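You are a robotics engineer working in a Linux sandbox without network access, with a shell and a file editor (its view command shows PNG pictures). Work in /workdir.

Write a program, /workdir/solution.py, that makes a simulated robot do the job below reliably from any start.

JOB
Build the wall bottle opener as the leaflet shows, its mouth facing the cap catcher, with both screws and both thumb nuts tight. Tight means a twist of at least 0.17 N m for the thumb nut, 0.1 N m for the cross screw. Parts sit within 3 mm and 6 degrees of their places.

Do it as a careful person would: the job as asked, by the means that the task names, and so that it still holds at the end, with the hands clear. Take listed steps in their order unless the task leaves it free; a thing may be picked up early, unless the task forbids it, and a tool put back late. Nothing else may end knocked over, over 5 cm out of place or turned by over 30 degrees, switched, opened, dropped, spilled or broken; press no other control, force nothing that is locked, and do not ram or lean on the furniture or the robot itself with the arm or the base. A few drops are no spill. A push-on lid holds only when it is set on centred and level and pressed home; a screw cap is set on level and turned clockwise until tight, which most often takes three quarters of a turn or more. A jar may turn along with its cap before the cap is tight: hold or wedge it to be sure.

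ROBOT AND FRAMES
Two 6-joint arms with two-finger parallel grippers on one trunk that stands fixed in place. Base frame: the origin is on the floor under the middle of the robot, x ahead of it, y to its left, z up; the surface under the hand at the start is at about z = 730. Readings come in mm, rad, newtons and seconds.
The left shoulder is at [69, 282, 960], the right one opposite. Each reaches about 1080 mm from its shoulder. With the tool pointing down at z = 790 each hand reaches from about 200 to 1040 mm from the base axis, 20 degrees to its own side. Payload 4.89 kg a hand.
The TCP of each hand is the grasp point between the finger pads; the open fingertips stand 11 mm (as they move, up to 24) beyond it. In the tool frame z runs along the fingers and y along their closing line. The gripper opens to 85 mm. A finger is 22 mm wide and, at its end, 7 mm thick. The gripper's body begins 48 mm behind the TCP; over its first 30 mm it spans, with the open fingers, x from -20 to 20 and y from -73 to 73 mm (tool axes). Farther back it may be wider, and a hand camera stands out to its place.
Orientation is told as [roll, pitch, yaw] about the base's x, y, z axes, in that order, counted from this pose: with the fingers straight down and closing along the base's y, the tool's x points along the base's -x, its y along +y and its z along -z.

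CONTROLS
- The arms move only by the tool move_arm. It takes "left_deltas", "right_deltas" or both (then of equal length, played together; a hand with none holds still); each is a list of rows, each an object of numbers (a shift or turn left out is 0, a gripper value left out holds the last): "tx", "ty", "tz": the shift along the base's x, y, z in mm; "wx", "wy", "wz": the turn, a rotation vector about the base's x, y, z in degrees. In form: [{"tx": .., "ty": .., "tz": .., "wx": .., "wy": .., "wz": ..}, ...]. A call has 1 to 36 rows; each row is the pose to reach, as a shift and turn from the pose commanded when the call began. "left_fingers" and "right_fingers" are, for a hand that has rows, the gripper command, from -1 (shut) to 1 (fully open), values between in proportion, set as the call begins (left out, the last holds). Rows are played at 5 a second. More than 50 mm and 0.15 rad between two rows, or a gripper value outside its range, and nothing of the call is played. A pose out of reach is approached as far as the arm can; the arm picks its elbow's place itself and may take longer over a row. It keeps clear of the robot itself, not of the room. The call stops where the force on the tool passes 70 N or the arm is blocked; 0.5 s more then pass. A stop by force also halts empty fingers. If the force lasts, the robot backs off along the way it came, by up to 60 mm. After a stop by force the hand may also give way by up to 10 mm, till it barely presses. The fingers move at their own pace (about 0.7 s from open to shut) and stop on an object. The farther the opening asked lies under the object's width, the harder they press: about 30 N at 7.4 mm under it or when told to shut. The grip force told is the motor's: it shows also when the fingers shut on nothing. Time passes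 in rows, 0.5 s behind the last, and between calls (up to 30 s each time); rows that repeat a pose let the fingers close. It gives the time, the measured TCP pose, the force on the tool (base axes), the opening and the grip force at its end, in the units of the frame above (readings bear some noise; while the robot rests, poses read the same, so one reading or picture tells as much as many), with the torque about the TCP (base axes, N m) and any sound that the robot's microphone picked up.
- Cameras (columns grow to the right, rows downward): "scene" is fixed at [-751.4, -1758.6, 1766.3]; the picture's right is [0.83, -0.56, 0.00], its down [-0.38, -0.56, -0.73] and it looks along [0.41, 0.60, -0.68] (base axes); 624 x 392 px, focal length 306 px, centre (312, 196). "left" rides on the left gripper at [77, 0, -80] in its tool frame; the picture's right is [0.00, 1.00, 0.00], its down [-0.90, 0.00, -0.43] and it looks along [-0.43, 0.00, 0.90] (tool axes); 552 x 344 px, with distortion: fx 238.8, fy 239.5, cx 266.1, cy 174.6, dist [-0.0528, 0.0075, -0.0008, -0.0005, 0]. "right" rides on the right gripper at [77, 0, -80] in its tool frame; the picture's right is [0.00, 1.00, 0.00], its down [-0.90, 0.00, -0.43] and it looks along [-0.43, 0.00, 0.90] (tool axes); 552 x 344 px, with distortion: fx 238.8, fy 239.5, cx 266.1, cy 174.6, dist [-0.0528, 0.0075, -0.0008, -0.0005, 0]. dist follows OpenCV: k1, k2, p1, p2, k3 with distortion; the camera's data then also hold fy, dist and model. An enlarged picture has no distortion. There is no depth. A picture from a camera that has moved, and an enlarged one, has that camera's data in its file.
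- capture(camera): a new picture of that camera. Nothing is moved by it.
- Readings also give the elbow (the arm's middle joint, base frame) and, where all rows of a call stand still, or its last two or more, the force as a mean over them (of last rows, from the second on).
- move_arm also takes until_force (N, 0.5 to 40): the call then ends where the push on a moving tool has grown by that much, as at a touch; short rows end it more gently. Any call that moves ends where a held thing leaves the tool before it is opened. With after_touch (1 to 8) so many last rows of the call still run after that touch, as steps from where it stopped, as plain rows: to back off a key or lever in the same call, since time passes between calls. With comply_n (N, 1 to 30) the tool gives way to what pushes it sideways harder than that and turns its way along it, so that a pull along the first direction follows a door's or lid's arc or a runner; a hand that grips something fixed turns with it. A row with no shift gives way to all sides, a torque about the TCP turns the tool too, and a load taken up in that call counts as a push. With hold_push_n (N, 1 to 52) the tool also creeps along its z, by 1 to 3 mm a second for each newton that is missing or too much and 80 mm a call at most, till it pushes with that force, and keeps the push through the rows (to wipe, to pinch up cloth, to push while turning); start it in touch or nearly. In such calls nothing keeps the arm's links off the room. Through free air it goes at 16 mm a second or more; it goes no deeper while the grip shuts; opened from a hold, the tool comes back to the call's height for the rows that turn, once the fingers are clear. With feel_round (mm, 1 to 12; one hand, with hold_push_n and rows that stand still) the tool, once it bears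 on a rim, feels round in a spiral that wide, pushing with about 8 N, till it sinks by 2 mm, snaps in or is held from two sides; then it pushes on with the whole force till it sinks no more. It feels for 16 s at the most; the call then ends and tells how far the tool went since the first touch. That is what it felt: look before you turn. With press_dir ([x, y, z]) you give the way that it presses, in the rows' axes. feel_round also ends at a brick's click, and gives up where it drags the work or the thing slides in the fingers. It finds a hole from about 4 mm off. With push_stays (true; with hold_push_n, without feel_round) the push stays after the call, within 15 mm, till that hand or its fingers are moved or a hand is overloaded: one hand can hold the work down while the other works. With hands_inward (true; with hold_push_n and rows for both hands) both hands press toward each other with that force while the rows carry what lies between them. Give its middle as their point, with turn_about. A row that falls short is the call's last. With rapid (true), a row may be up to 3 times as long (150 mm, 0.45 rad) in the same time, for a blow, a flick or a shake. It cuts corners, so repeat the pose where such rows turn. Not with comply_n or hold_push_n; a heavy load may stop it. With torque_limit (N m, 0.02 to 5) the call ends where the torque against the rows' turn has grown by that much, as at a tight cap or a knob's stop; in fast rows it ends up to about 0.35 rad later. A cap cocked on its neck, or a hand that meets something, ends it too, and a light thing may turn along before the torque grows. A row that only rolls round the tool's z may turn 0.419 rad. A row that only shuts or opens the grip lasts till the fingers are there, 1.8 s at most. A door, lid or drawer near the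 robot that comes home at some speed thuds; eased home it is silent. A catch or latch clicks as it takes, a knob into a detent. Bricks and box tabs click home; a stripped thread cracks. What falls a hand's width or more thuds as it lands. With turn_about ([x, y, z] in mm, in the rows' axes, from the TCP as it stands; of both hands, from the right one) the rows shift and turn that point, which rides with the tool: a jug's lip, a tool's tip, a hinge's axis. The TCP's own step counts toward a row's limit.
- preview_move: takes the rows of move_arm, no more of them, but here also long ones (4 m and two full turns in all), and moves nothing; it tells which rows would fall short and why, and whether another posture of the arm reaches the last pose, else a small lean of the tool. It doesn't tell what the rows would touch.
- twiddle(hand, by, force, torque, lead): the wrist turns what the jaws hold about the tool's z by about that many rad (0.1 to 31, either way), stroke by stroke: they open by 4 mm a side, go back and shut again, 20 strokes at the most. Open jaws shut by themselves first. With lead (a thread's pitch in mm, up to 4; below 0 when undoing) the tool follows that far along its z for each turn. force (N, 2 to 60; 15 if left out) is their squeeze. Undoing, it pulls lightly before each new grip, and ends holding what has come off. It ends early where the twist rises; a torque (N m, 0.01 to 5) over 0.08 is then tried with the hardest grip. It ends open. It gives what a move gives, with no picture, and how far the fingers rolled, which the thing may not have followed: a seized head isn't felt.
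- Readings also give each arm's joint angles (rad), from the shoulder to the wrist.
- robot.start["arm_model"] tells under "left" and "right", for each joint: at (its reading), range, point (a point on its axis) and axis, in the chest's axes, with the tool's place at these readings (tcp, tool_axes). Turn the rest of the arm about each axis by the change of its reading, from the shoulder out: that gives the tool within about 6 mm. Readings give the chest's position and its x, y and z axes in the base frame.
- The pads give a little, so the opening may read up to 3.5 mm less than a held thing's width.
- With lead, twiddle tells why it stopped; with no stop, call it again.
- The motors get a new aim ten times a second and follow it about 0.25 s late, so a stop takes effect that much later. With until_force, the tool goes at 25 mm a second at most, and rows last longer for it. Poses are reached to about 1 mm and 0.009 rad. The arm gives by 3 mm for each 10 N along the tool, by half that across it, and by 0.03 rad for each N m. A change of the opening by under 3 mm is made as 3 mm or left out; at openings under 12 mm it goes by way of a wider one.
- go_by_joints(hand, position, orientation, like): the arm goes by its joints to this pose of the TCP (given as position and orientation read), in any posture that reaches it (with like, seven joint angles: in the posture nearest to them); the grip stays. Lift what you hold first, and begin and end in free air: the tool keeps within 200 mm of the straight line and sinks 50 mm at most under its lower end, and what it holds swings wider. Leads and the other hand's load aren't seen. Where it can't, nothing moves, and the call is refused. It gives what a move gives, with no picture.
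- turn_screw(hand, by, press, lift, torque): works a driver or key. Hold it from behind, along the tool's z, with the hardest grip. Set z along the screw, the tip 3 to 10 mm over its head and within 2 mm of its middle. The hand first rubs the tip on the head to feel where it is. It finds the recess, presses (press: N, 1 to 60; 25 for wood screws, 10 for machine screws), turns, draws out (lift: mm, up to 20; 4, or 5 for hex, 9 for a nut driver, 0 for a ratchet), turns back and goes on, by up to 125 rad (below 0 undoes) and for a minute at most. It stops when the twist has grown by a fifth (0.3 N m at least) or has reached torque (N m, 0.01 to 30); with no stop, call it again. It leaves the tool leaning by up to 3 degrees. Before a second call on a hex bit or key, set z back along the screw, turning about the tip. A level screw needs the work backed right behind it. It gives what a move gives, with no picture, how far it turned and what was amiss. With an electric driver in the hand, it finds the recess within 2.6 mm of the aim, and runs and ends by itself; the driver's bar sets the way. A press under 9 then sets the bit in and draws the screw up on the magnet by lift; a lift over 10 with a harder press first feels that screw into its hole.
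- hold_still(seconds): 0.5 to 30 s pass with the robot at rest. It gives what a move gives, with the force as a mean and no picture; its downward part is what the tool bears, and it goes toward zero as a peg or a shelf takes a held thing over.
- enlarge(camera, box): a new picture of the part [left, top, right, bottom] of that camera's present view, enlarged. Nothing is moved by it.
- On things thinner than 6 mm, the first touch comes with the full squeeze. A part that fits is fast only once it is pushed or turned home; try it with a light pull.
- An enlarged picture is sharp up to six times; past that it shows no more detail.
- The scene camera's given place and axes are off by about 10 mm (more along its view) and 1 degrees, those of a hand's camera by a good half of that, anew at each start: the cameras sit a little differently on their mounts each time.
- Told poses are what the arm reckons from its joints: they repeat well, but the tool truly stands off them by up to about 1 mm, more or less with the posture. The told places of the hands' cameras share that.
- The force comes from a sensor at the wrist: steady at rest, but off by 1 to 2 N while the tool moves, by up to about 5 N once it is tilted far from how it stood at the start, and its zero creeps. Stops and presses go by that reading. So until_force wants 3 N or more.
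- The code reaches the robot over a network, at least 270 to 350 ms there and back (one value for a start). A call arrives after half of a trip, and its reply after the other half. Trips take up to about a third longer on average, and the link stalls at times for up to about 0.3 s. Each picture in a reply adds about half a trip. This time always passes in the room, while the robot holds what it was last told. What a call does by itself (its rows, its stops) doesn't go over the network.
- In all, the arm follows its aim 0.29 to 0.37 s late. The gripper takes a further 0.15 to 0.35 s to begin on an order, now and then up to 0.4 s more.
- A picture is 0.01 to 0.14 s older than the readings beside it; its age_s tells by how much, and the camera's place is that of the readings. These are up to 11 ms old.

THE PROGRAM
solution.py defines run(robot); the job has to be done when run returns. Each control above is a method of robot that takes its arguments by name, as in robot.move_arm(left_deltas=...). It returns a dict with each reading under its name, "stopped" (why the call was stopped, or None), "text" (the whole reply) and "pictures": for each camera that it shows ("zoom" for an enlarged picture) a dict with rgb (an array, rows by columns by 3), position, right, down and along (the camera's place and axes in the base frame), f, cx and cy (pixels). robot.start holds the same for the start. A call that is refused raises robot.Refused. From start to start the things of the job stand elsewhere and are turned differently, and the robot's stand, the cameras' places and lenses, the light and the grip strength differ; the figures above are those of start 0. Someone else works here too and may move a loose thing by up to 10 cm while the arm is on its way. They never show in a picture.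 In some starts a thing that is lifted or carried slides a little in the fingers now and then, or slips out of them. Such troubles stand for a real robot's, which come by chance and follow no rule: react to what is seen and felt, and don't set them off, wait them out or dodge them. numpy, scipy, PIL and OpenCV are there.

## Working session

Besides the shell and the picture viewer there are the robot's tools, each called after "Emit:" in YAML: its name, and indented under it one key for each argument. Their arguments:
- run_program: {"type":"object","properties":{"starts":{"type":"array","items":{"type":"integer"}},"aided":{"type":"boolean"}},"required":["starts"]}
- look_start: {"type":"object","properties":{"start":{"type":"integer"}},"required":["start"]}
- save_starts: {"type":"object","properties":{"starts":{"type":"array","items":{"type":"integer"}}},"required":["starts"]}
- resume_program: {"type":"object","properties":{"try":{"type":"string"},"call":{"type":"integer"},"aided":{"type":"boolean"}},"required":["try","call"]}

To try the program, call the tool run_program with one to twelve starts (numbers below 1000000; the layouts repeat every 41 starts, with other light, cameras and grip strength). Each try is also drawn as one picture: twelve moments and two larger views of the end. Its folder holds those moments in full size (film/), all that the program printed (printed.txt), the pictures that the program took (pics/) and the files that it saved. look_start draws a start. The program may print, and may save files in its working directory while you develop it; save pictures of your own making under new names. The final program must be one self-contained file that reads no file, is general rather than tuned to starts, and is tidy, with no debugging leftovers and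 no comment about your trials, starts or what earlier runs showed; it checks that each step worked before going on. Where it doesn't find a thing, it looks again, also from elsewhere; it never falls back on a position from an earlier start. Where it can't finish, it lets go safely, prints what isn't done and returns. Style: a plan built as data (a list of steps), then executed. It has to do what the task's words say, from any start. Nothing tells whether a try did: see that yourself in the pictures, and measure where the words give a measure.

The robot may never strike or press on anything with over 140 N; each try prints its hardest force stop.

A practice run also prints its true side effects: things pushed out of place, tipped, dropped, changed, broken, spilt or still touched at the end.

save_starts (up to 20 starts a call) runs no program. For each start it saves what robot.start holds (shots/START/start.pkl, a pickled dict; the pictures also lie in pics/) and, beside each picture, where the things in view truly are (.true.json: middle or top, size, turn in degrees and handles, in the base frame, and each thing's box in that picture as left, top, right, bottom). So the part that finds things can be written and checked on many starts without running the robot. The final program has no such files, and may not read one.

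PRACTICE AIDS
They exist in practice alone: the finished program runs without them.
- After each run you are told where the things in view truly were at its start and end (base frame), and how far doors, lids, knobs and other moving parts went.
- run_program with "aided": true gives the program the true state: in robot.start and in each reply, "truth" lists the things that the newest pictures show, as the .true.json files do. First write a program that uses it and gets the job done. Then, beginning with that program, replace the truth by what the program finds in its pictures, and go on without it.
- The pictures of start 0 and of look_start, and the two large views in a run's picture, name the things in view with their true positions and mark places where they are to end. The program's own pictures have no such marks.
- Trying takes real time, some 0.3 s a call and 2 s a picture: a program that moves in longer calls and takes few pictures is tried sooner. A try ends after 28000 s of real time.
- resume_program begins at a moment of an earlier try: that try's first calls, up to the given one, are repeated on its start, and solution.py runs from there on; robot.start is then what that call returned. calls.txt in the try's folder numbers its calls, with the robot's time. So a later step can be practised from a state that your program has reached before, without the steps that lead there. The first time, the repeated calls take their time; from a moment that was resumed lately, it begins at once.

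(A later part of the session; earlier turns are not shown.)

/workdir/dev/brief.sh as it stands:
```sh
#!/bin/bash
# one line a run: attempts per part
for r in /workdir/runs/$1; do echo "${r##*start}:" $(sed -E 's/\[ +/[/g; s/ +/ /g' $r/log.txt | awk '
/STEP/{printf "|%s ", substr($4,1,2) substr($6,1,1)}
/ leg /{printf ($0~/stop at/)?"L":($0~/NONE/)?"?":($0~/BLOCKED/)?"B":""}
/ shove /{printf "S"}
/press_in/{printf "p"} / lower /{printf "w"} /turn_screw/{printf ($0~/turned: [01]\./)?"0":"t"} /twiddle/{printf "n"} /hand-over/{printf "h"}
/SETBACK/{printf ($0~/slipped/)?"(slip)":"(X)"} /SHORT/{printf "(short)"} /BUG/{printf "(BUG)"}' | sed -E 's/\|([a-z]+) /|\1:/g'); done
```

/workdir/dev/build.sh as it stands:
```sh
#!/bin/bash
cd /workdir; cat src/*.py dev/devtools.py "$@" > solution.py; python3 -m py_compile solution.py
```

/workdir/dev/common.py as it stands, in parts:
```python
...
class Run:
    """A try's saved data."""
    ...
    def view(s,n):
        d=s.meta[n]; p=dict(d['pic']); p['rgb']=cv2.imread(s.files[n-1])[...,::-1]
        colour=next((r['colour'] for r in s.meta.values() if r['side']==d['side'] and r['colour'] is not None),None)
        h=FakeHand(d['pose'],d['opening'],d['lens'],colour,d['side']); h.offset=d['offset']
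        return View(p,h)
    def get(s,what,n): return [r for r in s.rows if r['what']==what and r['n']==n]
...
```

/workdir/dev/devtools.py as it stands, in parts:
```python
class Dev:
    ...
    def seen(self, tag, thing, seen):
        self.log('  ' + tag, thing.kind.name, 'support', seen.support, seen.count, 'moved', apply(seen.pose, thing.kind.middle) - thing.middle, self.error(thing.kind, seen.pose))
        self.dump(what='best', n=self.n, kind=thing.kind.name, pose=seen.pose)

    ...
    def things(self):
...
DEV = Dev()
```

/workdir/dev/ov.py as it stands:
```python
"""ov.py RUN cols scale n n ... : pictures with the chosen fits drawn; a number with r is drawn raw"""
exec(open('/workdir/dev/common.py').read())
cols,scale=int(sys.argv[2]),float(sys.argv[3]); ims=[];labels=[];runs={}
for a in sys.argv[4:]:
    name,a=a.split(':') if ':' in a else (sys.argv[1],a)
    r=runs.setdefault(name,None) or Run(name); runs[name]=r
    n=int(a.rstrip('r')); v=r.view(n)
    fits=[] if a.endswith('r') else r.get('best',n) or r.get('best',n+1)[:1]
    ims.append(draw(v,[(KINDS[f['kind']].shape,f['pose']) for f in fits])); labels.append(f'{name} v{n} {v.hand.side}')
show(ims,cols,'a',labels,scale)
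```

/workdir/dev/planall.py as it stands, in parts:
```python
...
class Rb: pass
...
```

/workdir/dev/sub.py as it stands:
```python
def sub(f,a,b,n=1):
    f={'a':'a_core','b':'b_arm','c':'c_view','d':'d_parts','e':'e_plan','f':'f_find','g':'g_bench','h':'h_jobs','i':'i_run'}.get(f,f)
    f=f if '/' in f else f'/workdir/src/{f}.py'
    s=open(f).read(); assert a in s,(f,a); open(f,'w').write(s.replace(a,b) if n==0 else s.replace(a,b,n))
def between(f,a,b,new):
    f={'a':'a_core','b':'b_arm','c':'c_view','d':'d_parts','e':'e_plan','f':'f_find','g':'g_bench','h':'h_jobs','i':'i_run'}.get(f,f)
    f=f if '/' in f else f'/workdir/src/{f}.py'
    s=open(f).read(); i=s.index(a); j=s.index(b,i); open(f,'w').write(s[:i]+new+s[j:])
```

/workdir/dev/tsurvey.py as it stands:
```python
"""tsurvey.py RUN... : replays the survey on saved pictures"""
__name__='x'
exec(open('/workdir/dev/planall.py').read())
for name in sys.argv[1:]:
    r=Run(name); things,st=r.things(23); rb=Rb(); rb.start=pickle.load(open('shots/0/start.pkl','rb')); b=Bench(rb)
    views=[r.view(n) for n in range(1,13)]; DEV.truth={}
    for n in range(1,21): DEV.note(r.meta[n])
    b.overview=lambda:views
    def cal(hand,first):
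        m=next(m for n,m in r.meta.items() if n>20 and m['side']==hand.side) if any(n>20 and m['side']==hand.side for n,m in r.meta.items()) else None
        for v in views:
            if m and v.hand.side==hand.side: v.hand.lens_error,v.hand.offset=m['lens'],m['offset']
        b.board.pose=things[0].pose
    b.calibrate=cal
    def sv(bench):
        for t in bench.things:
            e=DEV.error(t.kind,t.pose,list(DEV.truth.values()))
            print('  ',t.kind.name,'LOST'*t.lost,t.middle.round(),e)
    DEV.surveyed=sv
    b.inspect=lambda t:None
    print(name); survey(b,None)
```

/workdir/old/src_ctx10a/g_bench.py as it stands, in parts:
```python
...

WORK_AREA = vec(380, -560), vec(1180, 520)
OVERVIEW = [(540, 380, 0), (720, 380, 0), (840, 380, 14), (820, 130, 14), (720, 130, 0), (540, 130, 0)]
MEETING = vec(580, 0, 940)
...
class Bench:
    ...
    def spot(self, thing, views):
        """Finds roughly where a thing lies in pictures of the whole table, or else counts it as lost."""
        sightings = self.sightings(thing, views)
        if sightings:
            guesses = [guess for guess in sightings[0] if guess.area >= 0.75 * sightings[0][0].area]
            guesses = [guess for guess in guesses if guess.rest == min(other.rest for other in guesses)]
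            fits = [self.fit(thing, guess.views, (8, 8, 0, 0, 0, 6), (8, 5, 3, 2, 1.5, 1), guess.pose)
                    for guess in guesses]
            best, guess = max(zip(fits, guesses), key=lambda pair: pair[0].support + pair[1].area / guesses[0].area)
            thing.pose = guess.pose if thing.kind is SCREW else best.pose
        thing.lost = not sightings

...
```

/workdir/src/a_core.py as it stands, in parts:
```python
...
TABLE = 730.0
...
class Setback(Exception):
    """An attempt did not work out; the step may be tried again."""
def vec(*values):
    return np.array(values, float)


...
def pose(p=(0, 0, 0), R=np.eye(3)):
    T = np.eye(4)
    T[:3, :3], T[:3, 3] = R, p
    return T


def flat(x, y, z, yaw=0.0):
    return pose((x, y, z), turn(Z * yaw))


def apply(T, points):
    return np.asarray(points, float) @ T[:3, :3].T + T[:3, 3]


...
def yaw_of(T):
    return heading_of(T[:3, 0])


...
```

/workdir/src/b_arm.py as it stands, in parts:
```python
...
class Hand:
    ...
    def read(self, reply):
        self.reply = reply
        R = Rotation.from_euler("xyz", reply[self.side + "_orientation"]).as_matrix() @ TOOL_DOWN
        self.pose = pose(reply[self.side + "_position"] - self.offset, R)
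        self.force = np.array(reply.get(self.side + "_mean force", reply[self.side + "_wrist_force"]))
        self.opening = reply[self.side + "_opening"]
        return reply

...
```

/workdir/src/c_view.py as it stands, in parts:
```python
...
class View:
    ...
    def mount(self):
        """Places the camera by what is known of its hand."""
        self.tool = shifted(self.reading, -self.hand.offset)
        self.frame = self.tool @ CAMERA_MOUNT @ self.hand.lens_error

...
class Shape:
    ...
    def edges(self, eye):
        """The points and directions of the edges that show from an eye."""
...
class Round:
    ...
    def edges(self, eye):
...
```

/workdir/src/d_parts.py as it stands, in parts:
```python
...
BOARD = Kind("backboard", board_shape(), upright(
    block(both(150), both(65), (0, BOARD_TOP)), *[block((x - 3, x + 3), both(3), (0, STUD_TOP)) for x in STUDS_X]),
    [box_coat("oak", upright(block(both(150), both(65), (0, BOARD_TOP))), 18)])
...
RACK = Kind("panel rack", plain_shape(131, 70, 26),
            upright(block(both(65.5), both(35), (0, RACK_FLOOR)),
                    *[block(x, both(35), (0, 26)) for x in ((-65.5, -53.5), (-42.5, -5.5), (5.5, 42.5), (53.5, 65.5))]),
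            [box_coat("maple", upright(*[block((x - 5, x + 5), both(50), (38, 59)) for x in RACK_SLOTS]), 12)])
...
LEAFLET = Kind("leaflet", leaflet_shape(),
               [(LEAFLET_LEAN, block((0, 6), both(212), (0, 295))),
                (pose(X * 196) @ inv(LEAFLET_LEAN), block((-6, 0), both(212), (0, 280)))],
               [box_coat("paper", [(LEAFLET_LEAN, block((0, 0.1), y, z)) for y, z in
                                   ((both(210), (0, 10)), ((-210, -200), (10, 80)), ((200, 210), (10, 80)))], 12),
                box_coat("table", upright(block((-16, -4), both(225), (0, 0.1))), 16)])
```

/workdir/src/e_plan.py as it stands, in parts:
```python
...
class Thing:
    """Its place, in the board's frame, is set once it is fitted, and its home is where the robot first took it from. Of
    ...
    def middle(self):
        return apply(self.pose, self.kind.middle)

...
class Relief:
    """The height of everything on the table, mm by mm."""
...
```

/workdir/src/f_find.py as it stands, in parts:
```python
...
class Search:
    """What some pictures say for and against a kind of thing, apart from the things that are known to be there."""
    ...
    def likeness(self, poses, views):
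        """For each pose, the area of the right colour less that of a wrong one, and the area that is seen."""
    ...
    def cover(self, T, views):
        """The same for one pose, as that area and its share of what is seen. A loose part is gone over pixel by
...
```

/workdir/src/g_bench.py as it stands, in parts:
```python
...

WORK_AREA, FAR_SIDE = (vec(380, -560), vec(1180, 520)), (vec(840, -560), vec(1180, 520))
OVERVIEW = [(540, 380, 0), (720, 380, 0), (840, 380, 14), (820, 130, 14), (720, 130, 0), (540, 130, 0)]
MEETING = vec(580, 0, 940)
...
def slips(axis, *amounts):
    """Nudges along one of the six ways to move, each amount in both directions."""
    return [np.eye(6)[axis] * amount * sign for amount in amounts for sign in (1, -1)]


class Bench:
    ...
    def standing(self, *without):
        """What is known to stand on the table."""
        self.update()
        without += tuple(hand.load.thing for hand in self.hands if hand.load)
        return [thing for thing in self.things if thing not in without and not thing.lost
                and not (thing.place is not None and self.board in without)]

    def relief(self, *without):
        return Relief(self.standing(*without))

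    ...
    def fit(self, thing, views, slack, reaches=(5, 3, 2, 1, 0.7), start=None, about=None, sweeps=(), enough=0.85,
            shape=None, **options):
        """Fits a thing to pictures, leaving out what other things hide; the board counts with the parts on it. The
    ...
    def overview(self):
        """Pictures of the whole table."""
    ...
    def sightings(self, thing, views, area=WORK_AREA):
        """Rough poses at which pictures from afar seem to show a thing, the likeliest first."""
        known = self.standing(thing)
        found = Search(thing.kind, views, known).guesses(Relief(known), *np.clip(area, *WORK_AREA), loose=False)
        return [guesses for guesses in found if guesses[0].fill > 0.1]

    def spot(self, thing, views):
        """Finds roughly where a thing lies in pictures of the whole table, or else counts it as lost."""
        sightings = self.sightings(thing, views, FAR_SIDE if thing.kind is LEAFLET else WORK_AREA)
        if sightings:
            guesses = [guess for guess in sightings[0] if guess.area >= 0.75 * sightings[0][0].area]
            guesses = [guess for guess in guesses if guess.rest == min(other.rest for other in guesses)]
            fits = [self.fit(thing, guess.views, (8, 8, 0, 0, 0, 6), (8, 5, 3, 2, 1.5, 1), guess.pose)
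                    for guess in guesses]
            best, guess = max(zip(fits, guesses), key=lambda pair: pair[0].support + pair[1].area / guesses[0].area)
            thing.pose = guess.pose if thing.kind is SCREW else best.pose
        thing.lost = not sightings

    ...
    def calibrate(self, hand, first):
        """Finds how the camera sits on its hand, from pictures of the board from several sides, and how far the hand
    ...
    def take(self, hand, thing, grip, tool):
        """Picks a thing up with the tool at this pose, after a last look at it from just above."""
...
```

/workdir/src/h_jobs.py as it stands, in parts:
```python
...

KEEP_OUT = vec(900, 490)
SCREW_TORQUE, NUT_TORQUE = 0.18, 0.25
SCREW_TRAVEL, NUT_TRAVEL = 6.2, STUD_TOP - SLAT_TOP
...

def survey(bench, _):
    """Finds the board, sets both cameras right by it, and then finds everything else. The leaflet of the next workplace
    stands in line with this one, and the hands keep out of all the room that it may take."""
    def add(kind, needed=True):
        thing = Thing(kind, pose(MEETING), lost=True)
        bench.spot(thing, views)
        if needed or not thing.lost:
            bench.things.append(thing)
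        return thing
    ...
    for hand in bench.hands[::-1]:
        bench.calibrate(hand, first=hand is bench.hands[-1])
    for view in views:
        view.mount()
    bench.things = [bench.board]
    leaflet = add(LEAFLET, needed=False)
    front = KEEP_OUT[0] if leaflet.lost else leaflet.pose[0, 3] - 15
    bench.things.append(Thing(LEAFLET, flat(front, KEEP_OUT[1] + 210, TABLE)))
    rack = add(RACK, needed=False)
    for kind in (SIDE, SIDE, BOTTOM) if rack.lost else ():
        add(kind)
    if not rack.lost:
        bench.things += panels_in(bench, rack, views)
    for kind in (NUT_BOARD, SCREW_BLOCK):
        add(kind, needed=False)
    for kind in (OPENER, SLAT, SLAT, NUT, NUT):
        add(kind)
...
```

```bash
cd /workdir && sed -n 175,335p src/c_view.py; python3 dev/ov.py 027_start108 4 0.7 3 4 9 10
```

```text
        a, b = vec(*a), vec(*b)
        length = np.linalg.norm(b - a)
        at = np.linspace(inset, length - inset, max(2, int(length / spacing)))
        self.rows = np.r_[self.rows, [[a + s * unit(b - a), unit(b - a), face_a, face_b] for s in at]]

    def ring(self, centre, radius, count=20, face=Z):
        spokes = [along(a) for a in np.arange(count) * 360 / count]
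        self.rows = np.r_[self.rows, [[centre + radius * s, np.cross(Z, s), face, face] for s in spokes]]

    def rim(self, x, y, z):
        corners = [(x[0], y[0], z), (x[1], y[0], z), (x[1], y[1], z), (x[0], y[1], z)]
        for a, b in zip(corners, corners[1:] + corners[:1]):
            self.line(a, b)

    def solid(self, x, y, z, foot=True):
        """The twelve edges of a box, or the eight above its foot."""
        box = block(x, y, z)
        self.boxes.append(box + [[0.2], [-0.2]])
        for axis, i, j in itertools.product(range(3), (0, 1), (0, 1)):
            u, v = (axis + 1) % 3, (axis + 2) % 3
            a, b = box.copy()
            a[u] = b[u] = box[i, u]
            a[v] = b[v] = box[j, v]
            if foot or b[2] > box[0, 2]:
                self.line(a, b, np.eye(3)[u] * (2 * i - 1), np.eye(3)[v] * (2 * j - 1))

    def edges(self, eye):
        """The points and directions of the edges that show from an eye."""
        points, tangents, face_a, face_b = self.rows.transpose(1, 0, 2)
        a, b = dot(unit(eye - points), face_a), dot(unit(eye - points), face_b)
        shows = (np.maximum(a, b) > 0.05) & ~hidden(points, eye, self.boxes)
        share = np.where(np.minimum(a, b) > 0, 0.5, (a > b) == (a + b > 0))[:, None]
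        cut = self.bevel * (dot(face_a, face_b) < 0.5)[:, None] * (share * face_a + (1 - share) * face_b)
        return (points - cut)[shows], tangents[shows]


class Round:
    """The edges of a turned thing, from its outline: (radius, height) from the foot up. Rings are further circles, as
    (radius, height, the way their face looks)."""

    def __init__(self, outline, rings=(), spacing=1.0):
        self.outline, self.spacing = np.array(outline, float), spacing
        slope = unit(np.diff(self.outline, axis=0))
        self.normals = slope[:, ::-1] * vec(1, -1)
        circles = [(*self.outline[i + 1], self.normals[i], self.normals[i + 1])
                   for i in range(len(slope) - 1) if slope[i] @ slope[i + 1] < 0.85]
        circles += [(r, z, vec(*face), vec(*face)) for r, z, face in rings]
        self.rows = np.array([[r * s + z * Z, np.cross(Z, s), a[0] * s + a[1] * Z, b[0] * s + b[1] * Z]
                              for r, z, a, b in circles
                              for s in map(along, np.linspace(0, 360, max(10, int(6 * r / spacing)), endpoint=False))])

    def edges(self, eye):
        points, tangents, face_a, face_b = self.rows.transpose(1, 0, 2)
        sight = unit(eye - points)
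        shows = np.maximum(dot(sight, face_a), dot(sight, face_b)) > 0.05
        points, tangents = [points[shows]], [tangents[shows]]
        for a, b, (out, up) in zip(self.outline, self.outline[1:], self.normals):
            length = np.linalg.norm(b - a)
            cosine = (a[0] * out - (eye[2] - a[1]) * up) / max(out * np.hypot(*eye[:2]), 1e-9)
            if abs(cosine) < 1 and length > 1.5 * self.spacing:
                for sign in (-1, 1):
                    spoke = along(heading_of(eye) + sign * np.degrees(np.arccos(cosine)))
                    ends = np.array([r * spoke + z * Z for r, z in (a, b)])
                    count = int(length / self.spacing * 1.5)
                    points.append(ends[0] + np.outer((np.arange(count) + 0.5) / count, ends[1] - ends[0]))
                    tangents.append(np.tile(unit(ends[1] - ends[0]), (count, 1)))
        points, tangents = np.concatenate(points), np.concatenate(tangents)
        path = points[:, None] + unit(eye - points)[:, None] * (self.spacing * np.arange(1, 25))[:, None]
        radius = np.interp(path[..., 2], *self.outline.T[::-1], left=0, right=0)
        shows = ~np.any(np.hypot(path[..., 0], path[..., 1]) < radius - 0.3, axis=1)
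        return points[shows], tangents[shows]


class Assembly:
    """The edges of things that are fitted together, as far as they do not hide each other. Members are pairs of a kind
    and its place."""

    def __init__(self, members):
        self.members = members

    def edges(self, eye):
        shown = []
        for kind, place in self.members:
            points, tangents = kind.shape.edges(apply(inv(place), eye))
            points, tangents = apply(place, points), tangents @ place[:3, :3].T
            covered = np.zeros(len(points), bool)
            for other, back in ((other, inv(T)) for other, T in self.members if T is not place):
                covered |= hidden(apply(back, points), apply(back, eye), [box for _, box in other.bulk])
            shown.append((points[~covered], tangents[~covered]))
        return map(np.concatenate, zip(*shown))


def nudge(T, delta):
    return T @ pose(delta[:3], turn(delta[3:]))


def match_edges(view, shape, T, reach):
    """Finds the picture's edge across each edge point of the shape, within so many mm."""
    points, tangents = shape.edges(apply(inv(T), view.eye))
    seen = view.sees(apply(T, points))
    points, tangents = points[seen], tangents[seen]
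    if len(points) == 0:
        return points, np.zeros((0, 2)), np.zeros(0), np.zeros(0)
    uv = view.project(apply(T, points))
    normal = unit(view.project(apply(T, points + 0.2 * tangents)) - uv)[:, ::-1] * vec(1, -1)
    reach = max(reach * view.scale(apply(T, points.mean(0))), 2.0)
    offsets, step = view.steps(uv, normal, reach)
    peaks = (step[:, 1:-1] >= step[:, :-2]) & (step[:, 1:-1] > step[:, 2:])
    worth = np.sqrt(step[:, 1:-1]) * peaks * np.exp(-(offsets[1:-1] / reach) ** 2)
    best, row = worth.argmax(1) + 1, np.arange(len(uv))
    before, peak, after = step[row, best - 1], step[row, best], step[row, best + 1]
    offset = offsets[best] + 0.25 * (after - before) / np.maximum(2 * peak - before - after, 1e-6)
    weight = np.clip((peak - 0.012) / 0.05, 0, 1) * peaks[row, best - 1]
    return points, normal, (uv * normal).sum(1) + offset * (weight > 0), weight


@dataclass
class Fit:
    pose: np.ndarray
    support: float
    count: int


def fit(views, shape, start, slack, reaches, about, lens_slack=(0,) * 6):
    """Moves a shape till its edges lie on the pictures' edges. Slack is the likely error of the start along and about
    the axes of a frame; with lens_slack the camera's place on its hand is found too."""
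    inner = inv(about) @ start
    sigma = vec(*slack, *lens_slack)
    free = np.flatnonzero(sigma)
    frames = [view.frame for view in views]
    delta = np.zeros(12)

    def placed(d):
        return nudge(about, d[:6]) @ inner

    def misses(d, matches):
        out, T = [], placed(d)
        for view, frame, (points, normal, target, _) in zip(views, frames, matches):
            view.frame = nudge(frame, d[6:]) if any(lens_slack) else frame
            out.append((view.project(apply(T, points)) * normal).sum(1) - target)
        return np.concatenate(out)

    for reach in reaches:
        matches = [match_edges(view, shape, placed(delta), reach) for view in views]
        weight = np.concatenate([m[3] for m in matches])
        if len(weight) < 8:
            return Fit(start, 0.0, 0)
        pixel = np.concatenate([np.full(len(m[3]), view.scale(start[:3, 3])) for view, m in zip(views, matches)])
        slope = np.column_stack([misses(delta + 0.01 * np.eye(12)[i], matches) for i in free])
        miss = misses(delta, matches)
        slope = (slope - miss[:, None]) / 0.01
        change = np.zeros(len(free))
        for width in (1.0, 0.6, 0.4, 0.3, 0.3):
            trust = weight / (1 + ((miss + slope @ change) / np.maximum(width * reach * pixel, 0.5)) ** 2) ** 2
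            trust /= np.maximum(pixel / 3, 1) ** 2
            normal_matrix = slope.T @ (slope * trust[:, None]) + np.diag(sigma[free] ** -2.0)
            change = -np.linalg.solve(normal_matrix, slope.T @ (trust * miss) + delta[free] / sigma[free] ** 2)
        delta[free] += change
        miss = misses(delta, matches)
    agrees = np.abs(miss) < np.maximum(0.5 * reaches[-1] * pixel, 0.9)
    return Fit(placed(delta), float(np.mean(agrees * np.minimum(2 * weight, 1))), len(miss))
```

View /workdir/pics/a.png

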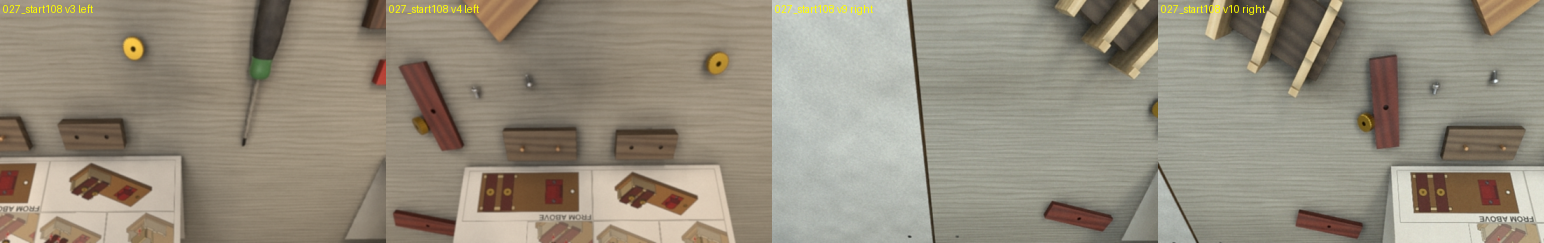

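```bash
cd /workdir && cat > dev/tleaf.py <<'E'
"""tleaf.py RUN... : the leaflet as the survey finds it"""
__name__='x'
exec(open('/workdir/dev/planall.py').read())
for name in sys.argv[1:]:
    r=Run(name); things,st=r.things(23); rb=Rb(); rb.start=pickle.load(open('shots/0/start.pkl','rb')); b=Bench(rb)
    views=[r.view(n) for n in range(1,13)]; DEV.truth={}
    for side in ('left','right'):
        m=next((m for n,m in r.meta.items() if n>20 and m['side']==side),None)
        for v in views:
            if m and v.hand.side==side and not os.environ.get('RAW'): v.hand.lens_error,v.hand.offset=m['lens'],m['offset']; v.mount()
    b.things=[things[0]]
    t=Thing(LEAFLET,pose(MEETING),lost=True)
    s=b.sightings(t,views,FAR_SIDE); out=[]; t0=time.time()
    for g in s[:3]:
        f=b.fit(t,views,(8,8,0,0,0,3),(12,8,5,3,2),g[0].pose,sweeps=[slips(1,*range(20,400,20))])
        out.append(f'{g[0].pose[:2,3].round()}>{f.pose[:2,3].round()} {f.support:.2f} {f.count}')
    print(name,int(name.split('start')[1])%41,' | '.join(out),f'{time.time()-t0:.1f}s',flush=True)
E
(python3 dev/tleaf.py 027_start108 029_start149 027_start117 027_start118 027_start119 028_start131 > /tmp/l1.txt 2>&1 & python3 dev/tleaf.py 029_start142 028_start137 028_start130 029_start151 029_start148 026_start85 > /tmp/l2.txt 2>&1; wait); cat /tmp/l1.txt /tmp/l2.txt | sed 's/np.float64//g' | cut -c1-190
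```

```text
027_start108 26 [959. 151.]>[956. 151.] 0.72 354 | [1126. -385.]>[1133. -183.] 0.30 159 | [1174.  281.]>[1174.  281.] 0.00 0 3.8s
029_start149 26 [960. 147.]>[957. 150.] 0.77 346 | [1150.  552.]>[1150.  552.] 0.00 0 | [ 901. -336.]>[ 898. -305.] 0.30 407 3.9s
027_start117 35 [927.  36.]>[925.  38.] 0.61 365 | [ 939. -135.]>[935.  29.] 0.51 370 | [ 914. -409.]>[918. -86.] 0.41 366 5.7s
027_start118 36 [ 927. -105.]>[ 924. -106.] 0.79 335 | [916. 432.]>[913. 453.] 0.37 202 | [ 920. -207.]>[ 924. -106.] 0.79 335 6.1s
027_start119 37 [933.  -1.]>[934.  -1.] 0.78 368 | [934.  -0.]>[934.  -1.] 0.78 368 | [ 818. -332.]>[ 817. -163.] 0.38 621 6.9s
028_start131 8 [ 930. -163.]>[ 929. -136.] 0.63 343 | [ 931. -307.]>[ 929. -142.] 0.65 344 | [914. 434.]>[918. 711.] 0.65 71 6.2s
029_start142 19 [928.  60.]>[927.  66.] 0.61 380 | [928.  63.]>[927.  66.] 0.62 380 4.2s
028_start137 14 [1084.  -52.]>[1083.  -51.] 0.84 347 1.9s
028_start130 7 [964.  53.]>[962.  53.] 0.73 386 | [ 969. -127.]>[964. -23.] 0.59 375 | [1174.  363.]>[1174.  363.] 0.00 0 4.4s
029_start151 28 [970. 159.]>[972. 187.] 0.63 346 | [ 797. -288.]>[ 785. -421.] 0.25 433 4.0s
029_start148 25 [975.  78.]>[973.  78.] 0.76 392 | [ 916. -425.]>[ 913. -318.] 0.29 289 | [1170.  264.]>[1170.  264.] 0.00 0 4.1s
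026_start85 3 [926. -81.]>[924. -81.] 0.70 393 | [910. 443.]>[910. 698.] 0.70 71 3.9s
```

```bash
cd /workdir && python3 - <<'E'
exec(open('/workdir/dev/sub.py').read())
sub('g','''        sightings = self.sightings(thing, views, FAR_SIDE if thing.kind is LEAFLET else WORK_AREA)
''','''        sightings = self.sightings(thing, views)
''')
sub('g','''WORK_AREA, FAR_SIDE = (vec(380, -560), vec(1180, 520)), (vec(840, -560), vec(1180, 520))
''','''WORK_AREA = vec(380, -560), vec(1180, 520)
''')
sub('h','''KEEP_OUT = vec(900, 490)
''','''FAR_SIDE, KEEP_OUT = (vec(840, -560), vec(1180, 520)), vec(900, 490)
''')
between('h','def survey(bench, _):','    rack = add(RACK, needed=False)','''def find_leaflets(bench, views):
    """Paper is much like the table in colour, so its edges decide where the leaflet stands. That of the next workplace
    stands in line with it, and the hands keep out of all the room that it may take."""
    leaflet, sweeps = Thing(LEAFLET, pose(MEETING)), [slips(1, *range(20, 400, 20)), slips(5, 2, 4) + slips(1, 10, 20)]
    fits = [bench.fit(leaflet, views, (8, 8, 0, 0, 0, 3), (12, 8, 5, 3), guesses[0].pose, sweeps=sweeps)
            for guesses in bench.sightings(leaflet, views, FAR_SIDE)[:3]]
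    poses = [seen.pose for seen in sorted(fits, key=lambda seen: -seen.support * min(seen.count, 300))[:1]]
    front = poses[0][0, 3] - 15 if poses else KEEP_OUT[0]
    return [Thing(LEAFLET, T) for T in poses + [flat(front, KEEP_OUT[1] + 210, TABLE)]]


def survey(bench, _):
    """Finds the board, sets both cameras right by it, and then finds everything else."""
    def add(kind, needed=True):
        thing = Thing(kind, pose(MEETING), lost=True)
        bench.spot(thing, views)
        if needed or not thing.lost:
            bench.things.append(thing)
        return thing

    bench.things = []
    views = bench.overview()
    if add(BOARD).lost:
        raise Setback("the backboard is not to be seen")
    bench.things += find_leaflets(bench, views)
    for hand in bench.hands[::-1]:
        bench.calibrate(hand, first=hand is bench.hands[-1])
    for view in views:
        view.mount()
    bench.things = [bench.board]
    bench.things += find_leaflets(bench, views)
''')
E
sed -n '/^def find_leaflets/,/^def panels_in/p' src/h_jobs.py
cat > dev/tleaf.py <<'E'
"""tleaf.py RUN... : the leaflet as the survey finds it"""
__name__='x'
exec(open('/workdir/dev/planall.py').read())
for name in sys.argv[1:]:
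    r=Run(name); things,st=r.things(23); rb=Rb(); rb.start=pickle.load(open('shots/0/start.pkl','rb')); b=Bench(rb)
    views=[r.view(n) for n in range(1,13)]; DEV.truth={}; b.things=[things[0]]; t0=time.time()
    raw=find_leaflets(b,views)[0]
    for side in ('left','right'):
        m=next((m for n,m in r.meta.items() if n>20 and m['side']==side),None)
        for v in views:
            if m and v.hand.side==side: v.hand.lens_error,v.hand.offset=m['lens'],m['offset']; v.mount()
    t=find_leaflets(b,views)[0]
    print(f"{int(name.split('start')[1])%41:02d}",name,raw.middle[:2].round(),round(yaw_of(raw.pose),1),t.middle[:2].round(),round(yaw_of(t.pose),1),f'{time.time()-t0:.0f}s',flush=True)
E
R=$(ls runs | grep -E '^02[6-9]'); (python3 dev/tleaf.py $(echo "$R" | head -24) > /tmp/l1.txt 2>&1 & python3 dev/tleaf.py $(echo "$R" | tail -24) > /tmp/l2.txt 2>&1; wait); cat /tmp/l1.txt /tmp/l2.txt | sort | cut -c1-170
```

```text
def find_leaflets(bench, views):
    """Paper is much like the table in colour, so its edges decide where the leaflet stands. That of the next workplace
    stands in line with it, and the hands keep out of all the room that it may take."""
    leaflet, sweeps = Thing(LEAFLET, pose(MEETING)), [slips(1, *range(20, 400, 20)), slips(5, 2, 4) + slips(1, 10, 20)]
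    fits = [bench.fit(leaflet, views, (8, 8, 0, 0, 0, 3), (12, 8, 5, 3), guesses[0].pose, sweeps=sweeps)
            for guesses in bench.sightings(leaflet, views, FAR_SIDE)[:3]]
    poses = [seen.pose for seen in sorted(fits, key=lambda seen: -seen.support * min(seen.count, 300))[:1]]
    front = poses[0][0, 3] - 15 if poses else KEEP_OUT[0]
    return [Thing(LEAFLET, T) for T in poses + [flat(front, KEEP_OUT[1] + 210, TABLE)]]


def survey(bench, _):
    """Finds the board, sets both cameras right by it, and then finds everything else."""
    def add(kind, needed=True):
        thing = Thing(kind, pose(MEETING), lost=True)
        bench.spot(thing, views)
        if needed or not thing.lost:
            bench.things.append(thing)
        return thing

    bench.things = []
    views = bench.overview()
    if add(BOARD).lost:
        raise Setback("the backboard is not to be seen")
    bench.things += find_leaflets(bench, views)
    for hand in bench.hands[::-1]:
        bench.calibrate(hand, first=hand is bench.hands[-1])
    for view in views:
        view.mount()
    bench.things = [bench.board]
    bench.things += find_leaflets(bench, views)
    rack = add(RACK, needed=False)
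    for kind in (SIDE, SIDE, BOTTOM) if rack.lost else ():
        add(kind)
    if not rack.lost:
        bench.things += panels_in(bench, rack, views)
    for kind in (NUT_BOARD, SCREW_BLOCK):
        add(kind, needed=False)
    for kind in (OPENER, SLAT, SLAT, NUT, NUT):
        add(kind)
    bench.inspect(add(DRIVER))
    for kind in (SCREW, SCREW):
        add(kind)
    bench.surveyed = True
    DEV.surveyed(bench)  # DEV


def panels_in(bench, rack, views):
03 026_start85 [1024.  -81.] 4.0 [1022.  -75.] 3.5 13s
06 026_start88 [1082. -109.] 1.6 [1075. -112.] 1.4 9s
06 027_start88 [1083. -109.] 1.6 [1074. -112.] 1.6 8s
07 026_start89 [1053.  218.] 1.9 [1062.   56.] 1.7 8s
07 028_start130 [1062.   52.] 1.2 [1060.   55.] 1.4 11s
08 026_start90 [1018. -136.] 0.3 [1025. -141.] 0.1 9s
08 028_start131 [1029. -136.] -0.4 [1027. -143.] -0.1 10s
09 028_start132 [1041.  -40.] 0.2 [1032.  -37.] -0.5 6s
09 029_start132 [1041.  -34.] 0.2 [1032.  -37.] -0.4 9s
10 026_start92 [1018.   51.] -0.8 [1014.   47.] -0.3 8s
10 028_start133 [1016.   51.] 0.0 [1015.   47.] 0.0 11s
11 026_start93 [1076.   45.] 1.0 [1080.   52.] -0.2 8s
11 028_start134 [1087.  252.] 0.4 [1081.   50.] 0.0 9s
12 028_start135 [1026.  -61.] -4.0 [1024.  -60.] -3.9 12s
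13 026_start95 [1028.  -11.] 2.5 [1034.  -12.] 0.5 8s
13 028_start136 [1031.   23.] 0.9 [1033.  -11.] 0.6 6s
14 028_start137 [1181.  -52.] -0.4 [1181.  -51.] -0.1 3s
15 026_start97 [1080.   56.] 0.0 [1079.  259.] 0.5 9s
15 028_start138 [1082.   52.] -0.2 [1079.   51.] -0.0 9s
16 028_start139 [1076.  104.] -2.7 [1078.  104.] -2.6 9s
17 027_start99 [1121.  -80.] -2.8 [1130.  -80.] -2.7 3s
17 028_start140 [1138. -203.] -2.4 [1129.  -80.] -2.7 5s
17 029_start140 [1131.  -78.] -2.6 [1129.  -80.] -2.8 3s
18 028_start141 [1130.   18.] -2.5 [1129.   19.] -2.9 9s
19 026_start101 [1027.  205.] 3.1 [1030.   72.] 3.6 8s
19 029_start142 [1021.  276.] 2.4 [1025.   68.] 1.7 9s
20 027_start102 [1135. -340.] -0.1 [1131. -112.] 0.7 3s
20 029_start143 [1132. -114.] 0.8 [1131. -111.] 0.8 3s
21 029_start144 [1074. -272.] -0.5 [1081.   -0.] 0.0 11s
22 026_start104 [1087.  -41.] 0.5 [1081.  -49.] 0.1 5s
22 029_start145 [1078.  -45.] 0.2 [1080.  -50.] -0.0 5s
23 029_start146 [1076.  -11.] 3.9 [1072.   -6.] 4.0 6s
24 026_start106 [1001. -259.] -4.1 [1012.    9.] -1.8 8s
24 029_start147 [1020.  212.] -2.8 [1014.    8.] -1.7 8s
25 029_start148 [1073.   85.] 4.3 [1071.   86.] 4.7 8s
26 027_start108 [1058.  143.] -0.3 [1054.  151.] -0.2 9s
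26 029_start149 [1060.  150.] -0.2 [1055.  284.] -0.1 9s
27 026_start109 [1028. -135.] -0.8 [1036.  -24.] -1.1 9s
27 029_start150 [1043.  -25.] -0.8 [1035.  -27.] -1.2 8s
28 029_start151 [1073.  180.] -3.4 [1069.  182.] -3.0 8s
29 027_start111 [1115.   45.] 0.2 [1115.   39.] -0.0 8s
31 027_start113 [1085.   61.] -2.1 [1078.   60.] -2.1 8s
33 027_start115 [1083.  103.] 0.0 [1081.  100.] 0.0 7s
35 027_start117 [1021.   40.] 3.6 [1032.   45.] 4.4 13s
36 027_start118 [1019. -111.] -2.6 [1022. -110.] -2.2 11s
37 027_start119 [1035.    2.] 1.0 [1032.   -1.] -0.1 10s
38 027_start120 [1118.   36.] -0.0 [1118.   35.] 0.0 8s
40 027_start122 [1130.   27.] -0.7 [1131.   25.] 0.5 6s
```

```bash
cd /workdir && cat > dev/tleaf2.py <<'E'
__name__='x'
exec(open('/workdir/dev/planall.py').read())
def one(b,views):
    leaflet=Thing(LEAFLET,pose(MEETING))
    known=b.standing(); search=Search(LEAFLET,views,known)
    rough=[g[0].pose for g in search.guesses(Relief(known),*FAR_SIDE,loose=False)[:3]]
    out=[]
    for T in rough:
        T=b.fit(leaflet,views,(8,8,0,0,0,3),(12,8,5,3,2),T).pose
        line=np.array([T@pose(Y*y) for y in range(-400,401,5)])
        a,s=search.likeness(line,views); i=a.argmax()
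        f=b.fit(leaflet,views,(8,8,0,0,0,3),(12,8,5,3,2),line[i])
        a2,s2=search.likeness(f.pose[None],views)[:,0]
        out.append((a2*f.support,a2,a2/max(s2,1),f.support,f.pose))
    out.sort(key=lambda o:-o[0])
    return ' | '.join(f'{apply(o[4],LEAFLET.middle)[:2].round()} {o[1]:.0f} {o[2]:.2f} {o[3]:.2f}' for o in out[:2])
for name in sys.argv[1:]:
    r=Run(name); things,st=r.things(23); rb=Rb(); rb.start=pickle.load(open('shots/0/start.pkl','rb')); b=Bench(rb)
    views=[r.view(n) for n in range(1,13)]; DEV.truth={}; b.things=[things[0]]; t0=time.time()
    raw=one(b,views)
    for side in ('left','right'):
        m=next((m for n,m in r.meta.items() if n>20 and m['side']==side),None)
        for v in views:
            if m and v.hand.side==side: v.hand.lens_error,v.hand.offset=m['lens'],m['offset']; v.mount()
    print(f"{int(name.split('start')[1])%41:02d}",name[4:],raw[:30],' || ',one(b,views),flush=True)
E
R=$(ls runs | grep -E '^02[6-9]'); (python3 dev/tleaf2.py $(echo "$R" | head -24) > /tmp/l1.txt 2>&1 & python3 dev/tleaf2.py $(echo "$R" | tail -24) > /tmp/l2.txt 2>&1; wait); cat /tmp/l1.txt /tmp/l2.txt | sort | cut -c1-170
```

```text
03 start85 [1015.  -84.] 1361 0.65 0.59 |  ||  [1022.  -75.] 1836 0.87 0.70 | [1004.  302.] 1065 0.50 0.32
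06 start88 [1083. -109.] 1211 0.71 0.70 |  ||  [1074. -112.] 1487 0.90 0.72 | [1057.  697.] 305 0.88 0.74
06 start88 [1083. -109.] 1253 0.73 0.67 |  ||  [1075. -112.] 1436 0.87 0.42 | [1057.  697.] 301 0.87 0.74
07 start130 [1058.   53.] 794 0.46 0.48 |   ||  [1060.   55.] 1122 0.65 0.73 | [1060.   55.] 1122 0.65 0.73
07 start89 [1058.   54.] 1049 0.60 0.53 |  ||  [1062.   56.] 1187 0.69 0.78 | [1008. -314.] 247 0.11 0.39
08 start131 [1025. -134.] 1094 0.71 0.50 |  ||  [1027. -136.] 1293 0.84 0.63 | [1027. -136.] 1293 0.84 0.63
08 start90 [1018. -136.] 1431 0.83 0.67 |  ||  [1025. -133.] 1240 0.80 0.57 | [1007.  275.] 849 0.39 0.43
09 start132 [1041.  -34.] 1007 0.61 0.47 |  ||  [1032.  -37.] 1229 0.77 0.55 | [1032.  -37.] 1228 0.76 0.55
09 start132 [1041.  -34.] 1032 0.61 0.49 |  ||  [1032.  -37.] 1185 0.74 0.63 | [ 880. -527.] 79 0.06 0.28
10 start133 [1015.   51.] 1343 0.65 0.73 |  ||  [1015.   47.] 1748 0.80 0.72 | [ 910. -333.] 439 0.18 0.25
10 start92 [1018.   51.] 1347 0.73 0.49 |  ||  [1014.   47.] 1291 0.80 0.58 | [ 981. -326.] 393 0.18 0.24
11 start134 [1081.   43.] 946 0.53 0.40 |   ||  [1081.   50.] 1554 0.89 0.80 | [1011. -277.] 799 0.39 0.23
11 start93 [1075.   45.] 1359 0.76 0.43 |  ||  [1080.   52.] 1554 0.87 0.48 | [1003. -266.] 527 0.24 0.20
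12 start135 [1022.  -63.] 1516 0.76 0.50 |  ||  [1023.  -61.] 1724 0.86 0.59 | [1023.  -60.] 1725 0.86 0.59
13 start136 [1031.  -19.] 1316 0.80 0.44 |  ||  [1033.  -11.] 1448 0.89 0.61 | [1293.  132.] 5 0.17 0.00
13 start95 [1028.  -11.] 825 0.51 0.46 |   ||  [1034.  -12.] 1428 0.85 0.73 | [1276.  392.] 106 0.42 0.00
14 start137 [1181.  -56.] 1196 0.65 0.59  ||  [1181.  -51.] 1252 0.67 0.85
15 start138 [1082.   52.] 1429 0.80 0.50 |  ||  [1079.   50.] 1541 0.86 0.65 | [1004. -298.] 626 0.30 0.30
15 start97 [1080.   56.] 1394 0.78 0.71 |  ||  [1081.   51.] 1414 0.80 0.45 | [1002. -249.] 560 0.23 0.33
16 start139 [1076.  104.] 1392 0.81 0.48 |  ||  [1078.  104.] 1468 0.87 0.76 | [1009. -362.] 361 0.19 0.28
17 start140 [1131.  -78.] 1211 0.66 0.68  ||  [1129.  -80.] 1558 0.85 0.83
17 start140 [1131.  -78.] 1240 0.67 0.61  ||  [1129.  -80.] 1572 0.86 0.71
17 start99 [1121.  -81.] 884 0.48 0.67  ||  [1130.  -80.] 1400 0.77 0.83
18 start141 [1125.   25.] 976 0.51 0.45 |   ||  [1129.   19.] 1764 0.92 0.61 | [1002. -269.] 429 0.18 0.24
19 start101 [1032.   81.] 892 0.54 0.41 |   ||  [1025.   69.] 1318 0.79 0.40 | [1233. -418.] 158 0.25 0.34
19 start142 [1023.   71.] 1202 0.68 0.46 |  ||  [1025.   68.] 1718 0.91 0.62 | [1148. -282.] 65 0.04 0.29
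20 start102 [1134. -105.] 1062 0.58 0.52  ||  [1130. -112.] 1476 0.86 0.78
20 start143 [1132. -114.] 1470 0.81 0.81  ||  [1131. -112.] 1514 0.83 0.87
21 start144 [1073.   -2.] 1337 0.76 0.54 |  ||  [1081.   -0.] 1403 0.82 0.60 | [1009. -314.] 720 0.36 0.35
22 start104 [1087.  -41.] 694 0.38 0.68  ||  [1081.  -49.] 1572 0.87 0.53
22 start145 [1078.  -45.] 1403 0.78 0.56  ||  [1080.  -50.] 1570 0.90 0.81
23 start146 [1076.  -11.] 1435 0.82 0.59 |  ||  [1072.   -6.] 1532 0.88 0.58 | [1009. -386.] 318 0.19 0.32
24 start106 [1012. -315.] 808 0.42 0.35 |   ||  [1012.    9.] 1671 0.82 0.69 | [1011. -322.] 910 0.46 0.43
24 start147 [1014.    2.] 1661 0.76 0.44 |  ||  [1014.    8.] 2019 0.91 0.71 | [1015. -389.] 501 0.32 0.35
25 start148 [1073.   85.] 1347 0.77 0.69 |  ||  [1071.   85.] 1383 0.79 0.76 | [1007. -209.] 704 0.30 0.34
26 start108 [1058.  142.] 726 0.46 0.48 |   ||  [1054.  151.] 841 0.52 0.72 | [1230. -382.] 168 0.17 0.23
26 start149 [1060.  150.] 577 0.36 0.52 |   ||  [1055.  150.] 550 0.35 0.77 | [1009. -339.] 549 0.31 0.16
27 start109 [1031.  -30.] 1284 0.78 0.42 |  ||  [1037.  -24.] 1435 0.89 0.44 | [1010. -315.] 465 0.23 0.39
27 start150 [1043.  -25.] 1038 0.62 0.69 |  ||  [1035.  -27.] 1489 0.90 0.57 | [1003. -309.] 623 0.29 0.35
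28 start151 [1072.  180.] 1303 0.81 0.53 |  ||  [1069.  182.] 1301 0.82 0.63 | [ 912. -262.] 471 0.18 0.22
29 start111 [1115.   43.] 1249 0.67 0.53 |  ||  [1115.   39.] 1309 0.70 0.48 | [1009.  -11.] 905 0.36 0.23
31 start113 [1085.   61.] 1508 0.84 0.63 |  ||  [1078.   60.] 1619 0.91 0.81 | [1008. -274.] 884 0.43 0.45
33 start115 [1083.  102.] 1090 0.63 0.73 |  ||  [1081.   99.] 1346 0.78 0.71 | [1024. -345.] 365 0.22 0.28
35 start117 [1021.   45.] 1694 0.89 0.58 |  ||  [1022.   44.] 1608 0.86 0.62 | [1022.   44.] 1608 0.86 0.61
36 start118 [1019. -108.] 1637 0.87 0.70 |  ||  [1022. -110.] 1376 0.88 0.79 | [1022. -110.] 1376 0.88 0.79
37 start119 [1034.    2.] 1092 0.66 0.43 |  ||  [1032.   -1.] 1325 0.79 0.78 | [1032.   -1.] 1325 0.79 0.78
38 start120 [1118.   37.] 1580 0.84 0.70 |  ||  [1118.   35.] 1615 0.85 0.60 | [1004. -221.] 261 0.11 0.33
40 start122 [1135.   26.] 1013 0.53 0.41 |  ||  [1131.   25.] 1419 0.74 0.87 | [1015. -504.] 222 0.17 0.16
```

```bash
cd /workdir && python3 - <<'E'
exec(open('/workdir/dev/sub.py').read())
between('h','def find_leaflets(bench, views):','def survey(bench, _):','''def find_leaflets(bench, views):
    """Paper is much like the table in colour, so the leaflet has to show both its colour and its edges. That of the
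    next workplace stands in line with it, and the hands keep out of all the room that it may take."""
    def settled(T):
        return bench.fit(Thing(LEAFLET, T), views, (8, 8, 0, 0, 0, 3), (12, 8, 5, 3, 2))

    search, fits = Search(LEAFLET, views, bench.standing()), []
    for guesses in search.guesses(bench.relief(), *FAR_SIDE, loose=False)[:3]:
        line = settled(guesses[0].pose).pose @ np.array([pose(Y * y) for y in range(-400, 401, 5)])
        fits.append(settled(line[search.likeness(line, views)[0].argmax()]))
    poses = [seen.pose for seen in sorted(fits, key=lambda seen: -seen.support * search.cover(seen.pose, views)[0])[:1]]
    front = poses[0][0, 3] - 15 if poses else KEEP_OUT[0]
    return [Thing(LEAFLET, T) for T in poses + [flat(front, KEEP_OUT[1] + 210, TABLE)]]


''')
E
dev/build.sh; python3 dev/tleaf.py 029_start149 026_start106 027_start111 & python3 dev/tsurvey.py 029_start149; wait; dev/brief.sh '029_*'
```

```text
26 029_start149 [1060.  150.] -0.1 [1055.  150.] -0.2 3s
24 026_start106 [1001. -157.] -1.7 [1012.    9.] -1.8 2s
29 027_start111 [1115.   42.] 0.2 [1115.   39.] -0.0 2s
029_start149
   backboard  [629. 112. 771.] 
   leaflet  [1055.  150.  870.] 
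   leaflet  [1040.  700.  868.] 
   panel rack  [ 756. -206.  743.] 
   side panel  [ 782. -166.  766.] 
   side panel  [ 756. -206.  766.] 
   bottom panel  [ 730. -247.  762.] 
   nut board  [912.  70. 743.] 
   screw block  [913. 230. 741.] 
   opener  [610. 324. 746.] 
   slat  [858. -78. 736.] 
   slat  [1080. -168.  736.] 
   thumb nut  [801. 307. 738.] 
   thumb nut  [ 879. -104.  738.] 
   screwdriver  [834. 466. 744.] 
   screw  [822.  61. 734.] 
   screw  [836. -13. 734.] 
132: |lot:|seo:p|sef:Lw|ses:Lw|drf:httt|drs:ttthht|pus:h|stf:p|sts:p|stb:pppp|laf:ww|las:SSBww|ruf:(slip)|loh:|ruf:LLnnn|rus:nnn
140: |lot:|seo:Lpppp|sef:Lw|ses:SSLw|drf:Lhttt|drs:ttt|pus:h|stf:p|sts:pp|stb:pp|laf:w|las:SSw|ruf:nnn|rus:LLnn
142: |lot:|seo:p(X)|loh:|seo:|sef:Lw|ses:Lww|drf:(slip)|loh:|drf:httt|drs:ttt|pus:h|stf:p|sts:pppp|stb:pp|laf:www|las:SSww|ruf:nnn|rus:nn
143: |lot:|seo:p|sef:Lw|ses:Lw|drf:httt|drs:ttt|pus:h|stf:p|sts:p|stb:pp|laf:ww|las:SSS?S?S?S?S?S?S(X)|loh:|las:SSSww|ruf:Lnnn|rus:Lnn
144: |lot:|seo:p|sef:Lww(slip)|loh:|sef:?(X)|loh:|sef:?(X)|loh:|sef:?(X)|loh:|sef:?(X)|loh:|sef:?(X)|loh:|sef:L(X)|loh:|sef:L(X)|loh:|sef:|ses:SSLwww|drf:Lhttt|drs:ttt|pus:h|stf:p|sts:pp|stb:pp|laf:ww|las:SSww|ruf:nnn|rus:Lnn
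145: |lot:|seo:p|sef:L(X)|loh:|sef:Lw|ses:Lw|drf:httt|drs:ttt|pus:h|stf:p|sts:p|stb:pp|laf:ww|las:SSS?S?S?S?S?S?S?S(X)|loh:|las:SSS?S?S?S?S?S?S?S(X)|loh:|las:SSS?S?S?S?S?S?S?S(X)|loh:|las:L(X)|loh:|las:SSL(X)|loh:|las:SL(X)|loh:|las:SL(X)|loh:|las:L(X)|loh:|las:SSL(X)|loh:|las:SSS?S?S?S?S?S?S?S(X)|loh:|las:SSS?S?S?S?S?S?S?S(X)|loh:|las:SSSL(X)
146: |lot:|seo:p|sef:Lw|ses:Lw|drf:Lhttt|drs:ttt|pus:h|stf:p|sts:p|stb:pp|laf:ww|las:SSS(X)|loh:|las:ww|ruf:(X)|loh:|ruf:(X)|loh:|ruf:(X)|loh:|ruf:(X)|loh:|ruf:(X)|loh:|ruf:(X)|loh:|ruf:(X)|loh:|ruf:(X)|loh:|ruf:nnnn|rus:(X)|loh:|rus:nnn
147: |lot:|seo:p|sef:Lw|ses:w|drf:httt|drs:ttt0|pus:h|stf:p|sts:p|stb:ppppp|laf:w|las:SSS?S?S?S?S?S?S?S(X)|loh:|las:SSS(X)|loh:|las:SSS?S?S?S?S?(X)|loh:|las:SSS?(X)|loh:|las:SSw|ruf:nnn|rus:nnn
148: |lot:|seo:p|sef:Lw|ses:L(X)|loh:|ses:LLw|drf:Lhttt|drs:ttt|pus:h|stf:p|sts:p|stb:pp|laf:w|las:SSw|ruf:nnn|rus:nn
149: |lot:|seo:(X)|loh:|seo:(X)|loh:|seo:(X)|loh:|seo:(X)|loh:|seo:(X)|loh:|seo:(X)|loh:|seo:(X)|loh:|seo:(X)|loh:|seo:(X)|loh:|seo:(X)|loh:|seo:(X)|loh:|seo:(X)|loh:
150: |lot:|seo:p|sef:L(slip)|loh:|sef:Lww|ses:Lw|drf:Lhttt|drs:ttt|pus:h|stf:p|sts:p|stb:pp|laf:ww|las:SSS?S?S?S?S?S?S?S(X)|loh:|las:SSS?S?S?S?S?S?S?S(X)|loh:|las:SSS?S?S?S?S?S?S?S(X)|loh:|las:SSS?S?S?S?S?S?S?S(X)|loh:|las:SSS?S?S?S?S?S?S?S(X)|loh:|las:SSS?S?S?S?S?S?S?S(X)|loh:|las:SSS?S?S?S?S?S?S?S(X)|loh:|las:SSS?S?S?S?S?S?S?S(X)|loh:|las:SSS?S?S?S?S?S?S?S(X)|loh:|las:SSS?S?S?S?S?S?S?S(X)|loh:|las:SSS?S?S?S?S?S?S?S(X)|loh:|las:SSS?S?S?S?S?S?S?S(X)
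151: |lot:|seo:p|sef:Lw|ses:ww|drf:httt|drs:ttt|pus:h|stf:p|sts:p|stb:pp|laf:L(slip)|loh:|laf:ww|las:Lw|ruf:nnn|rus:nn
```

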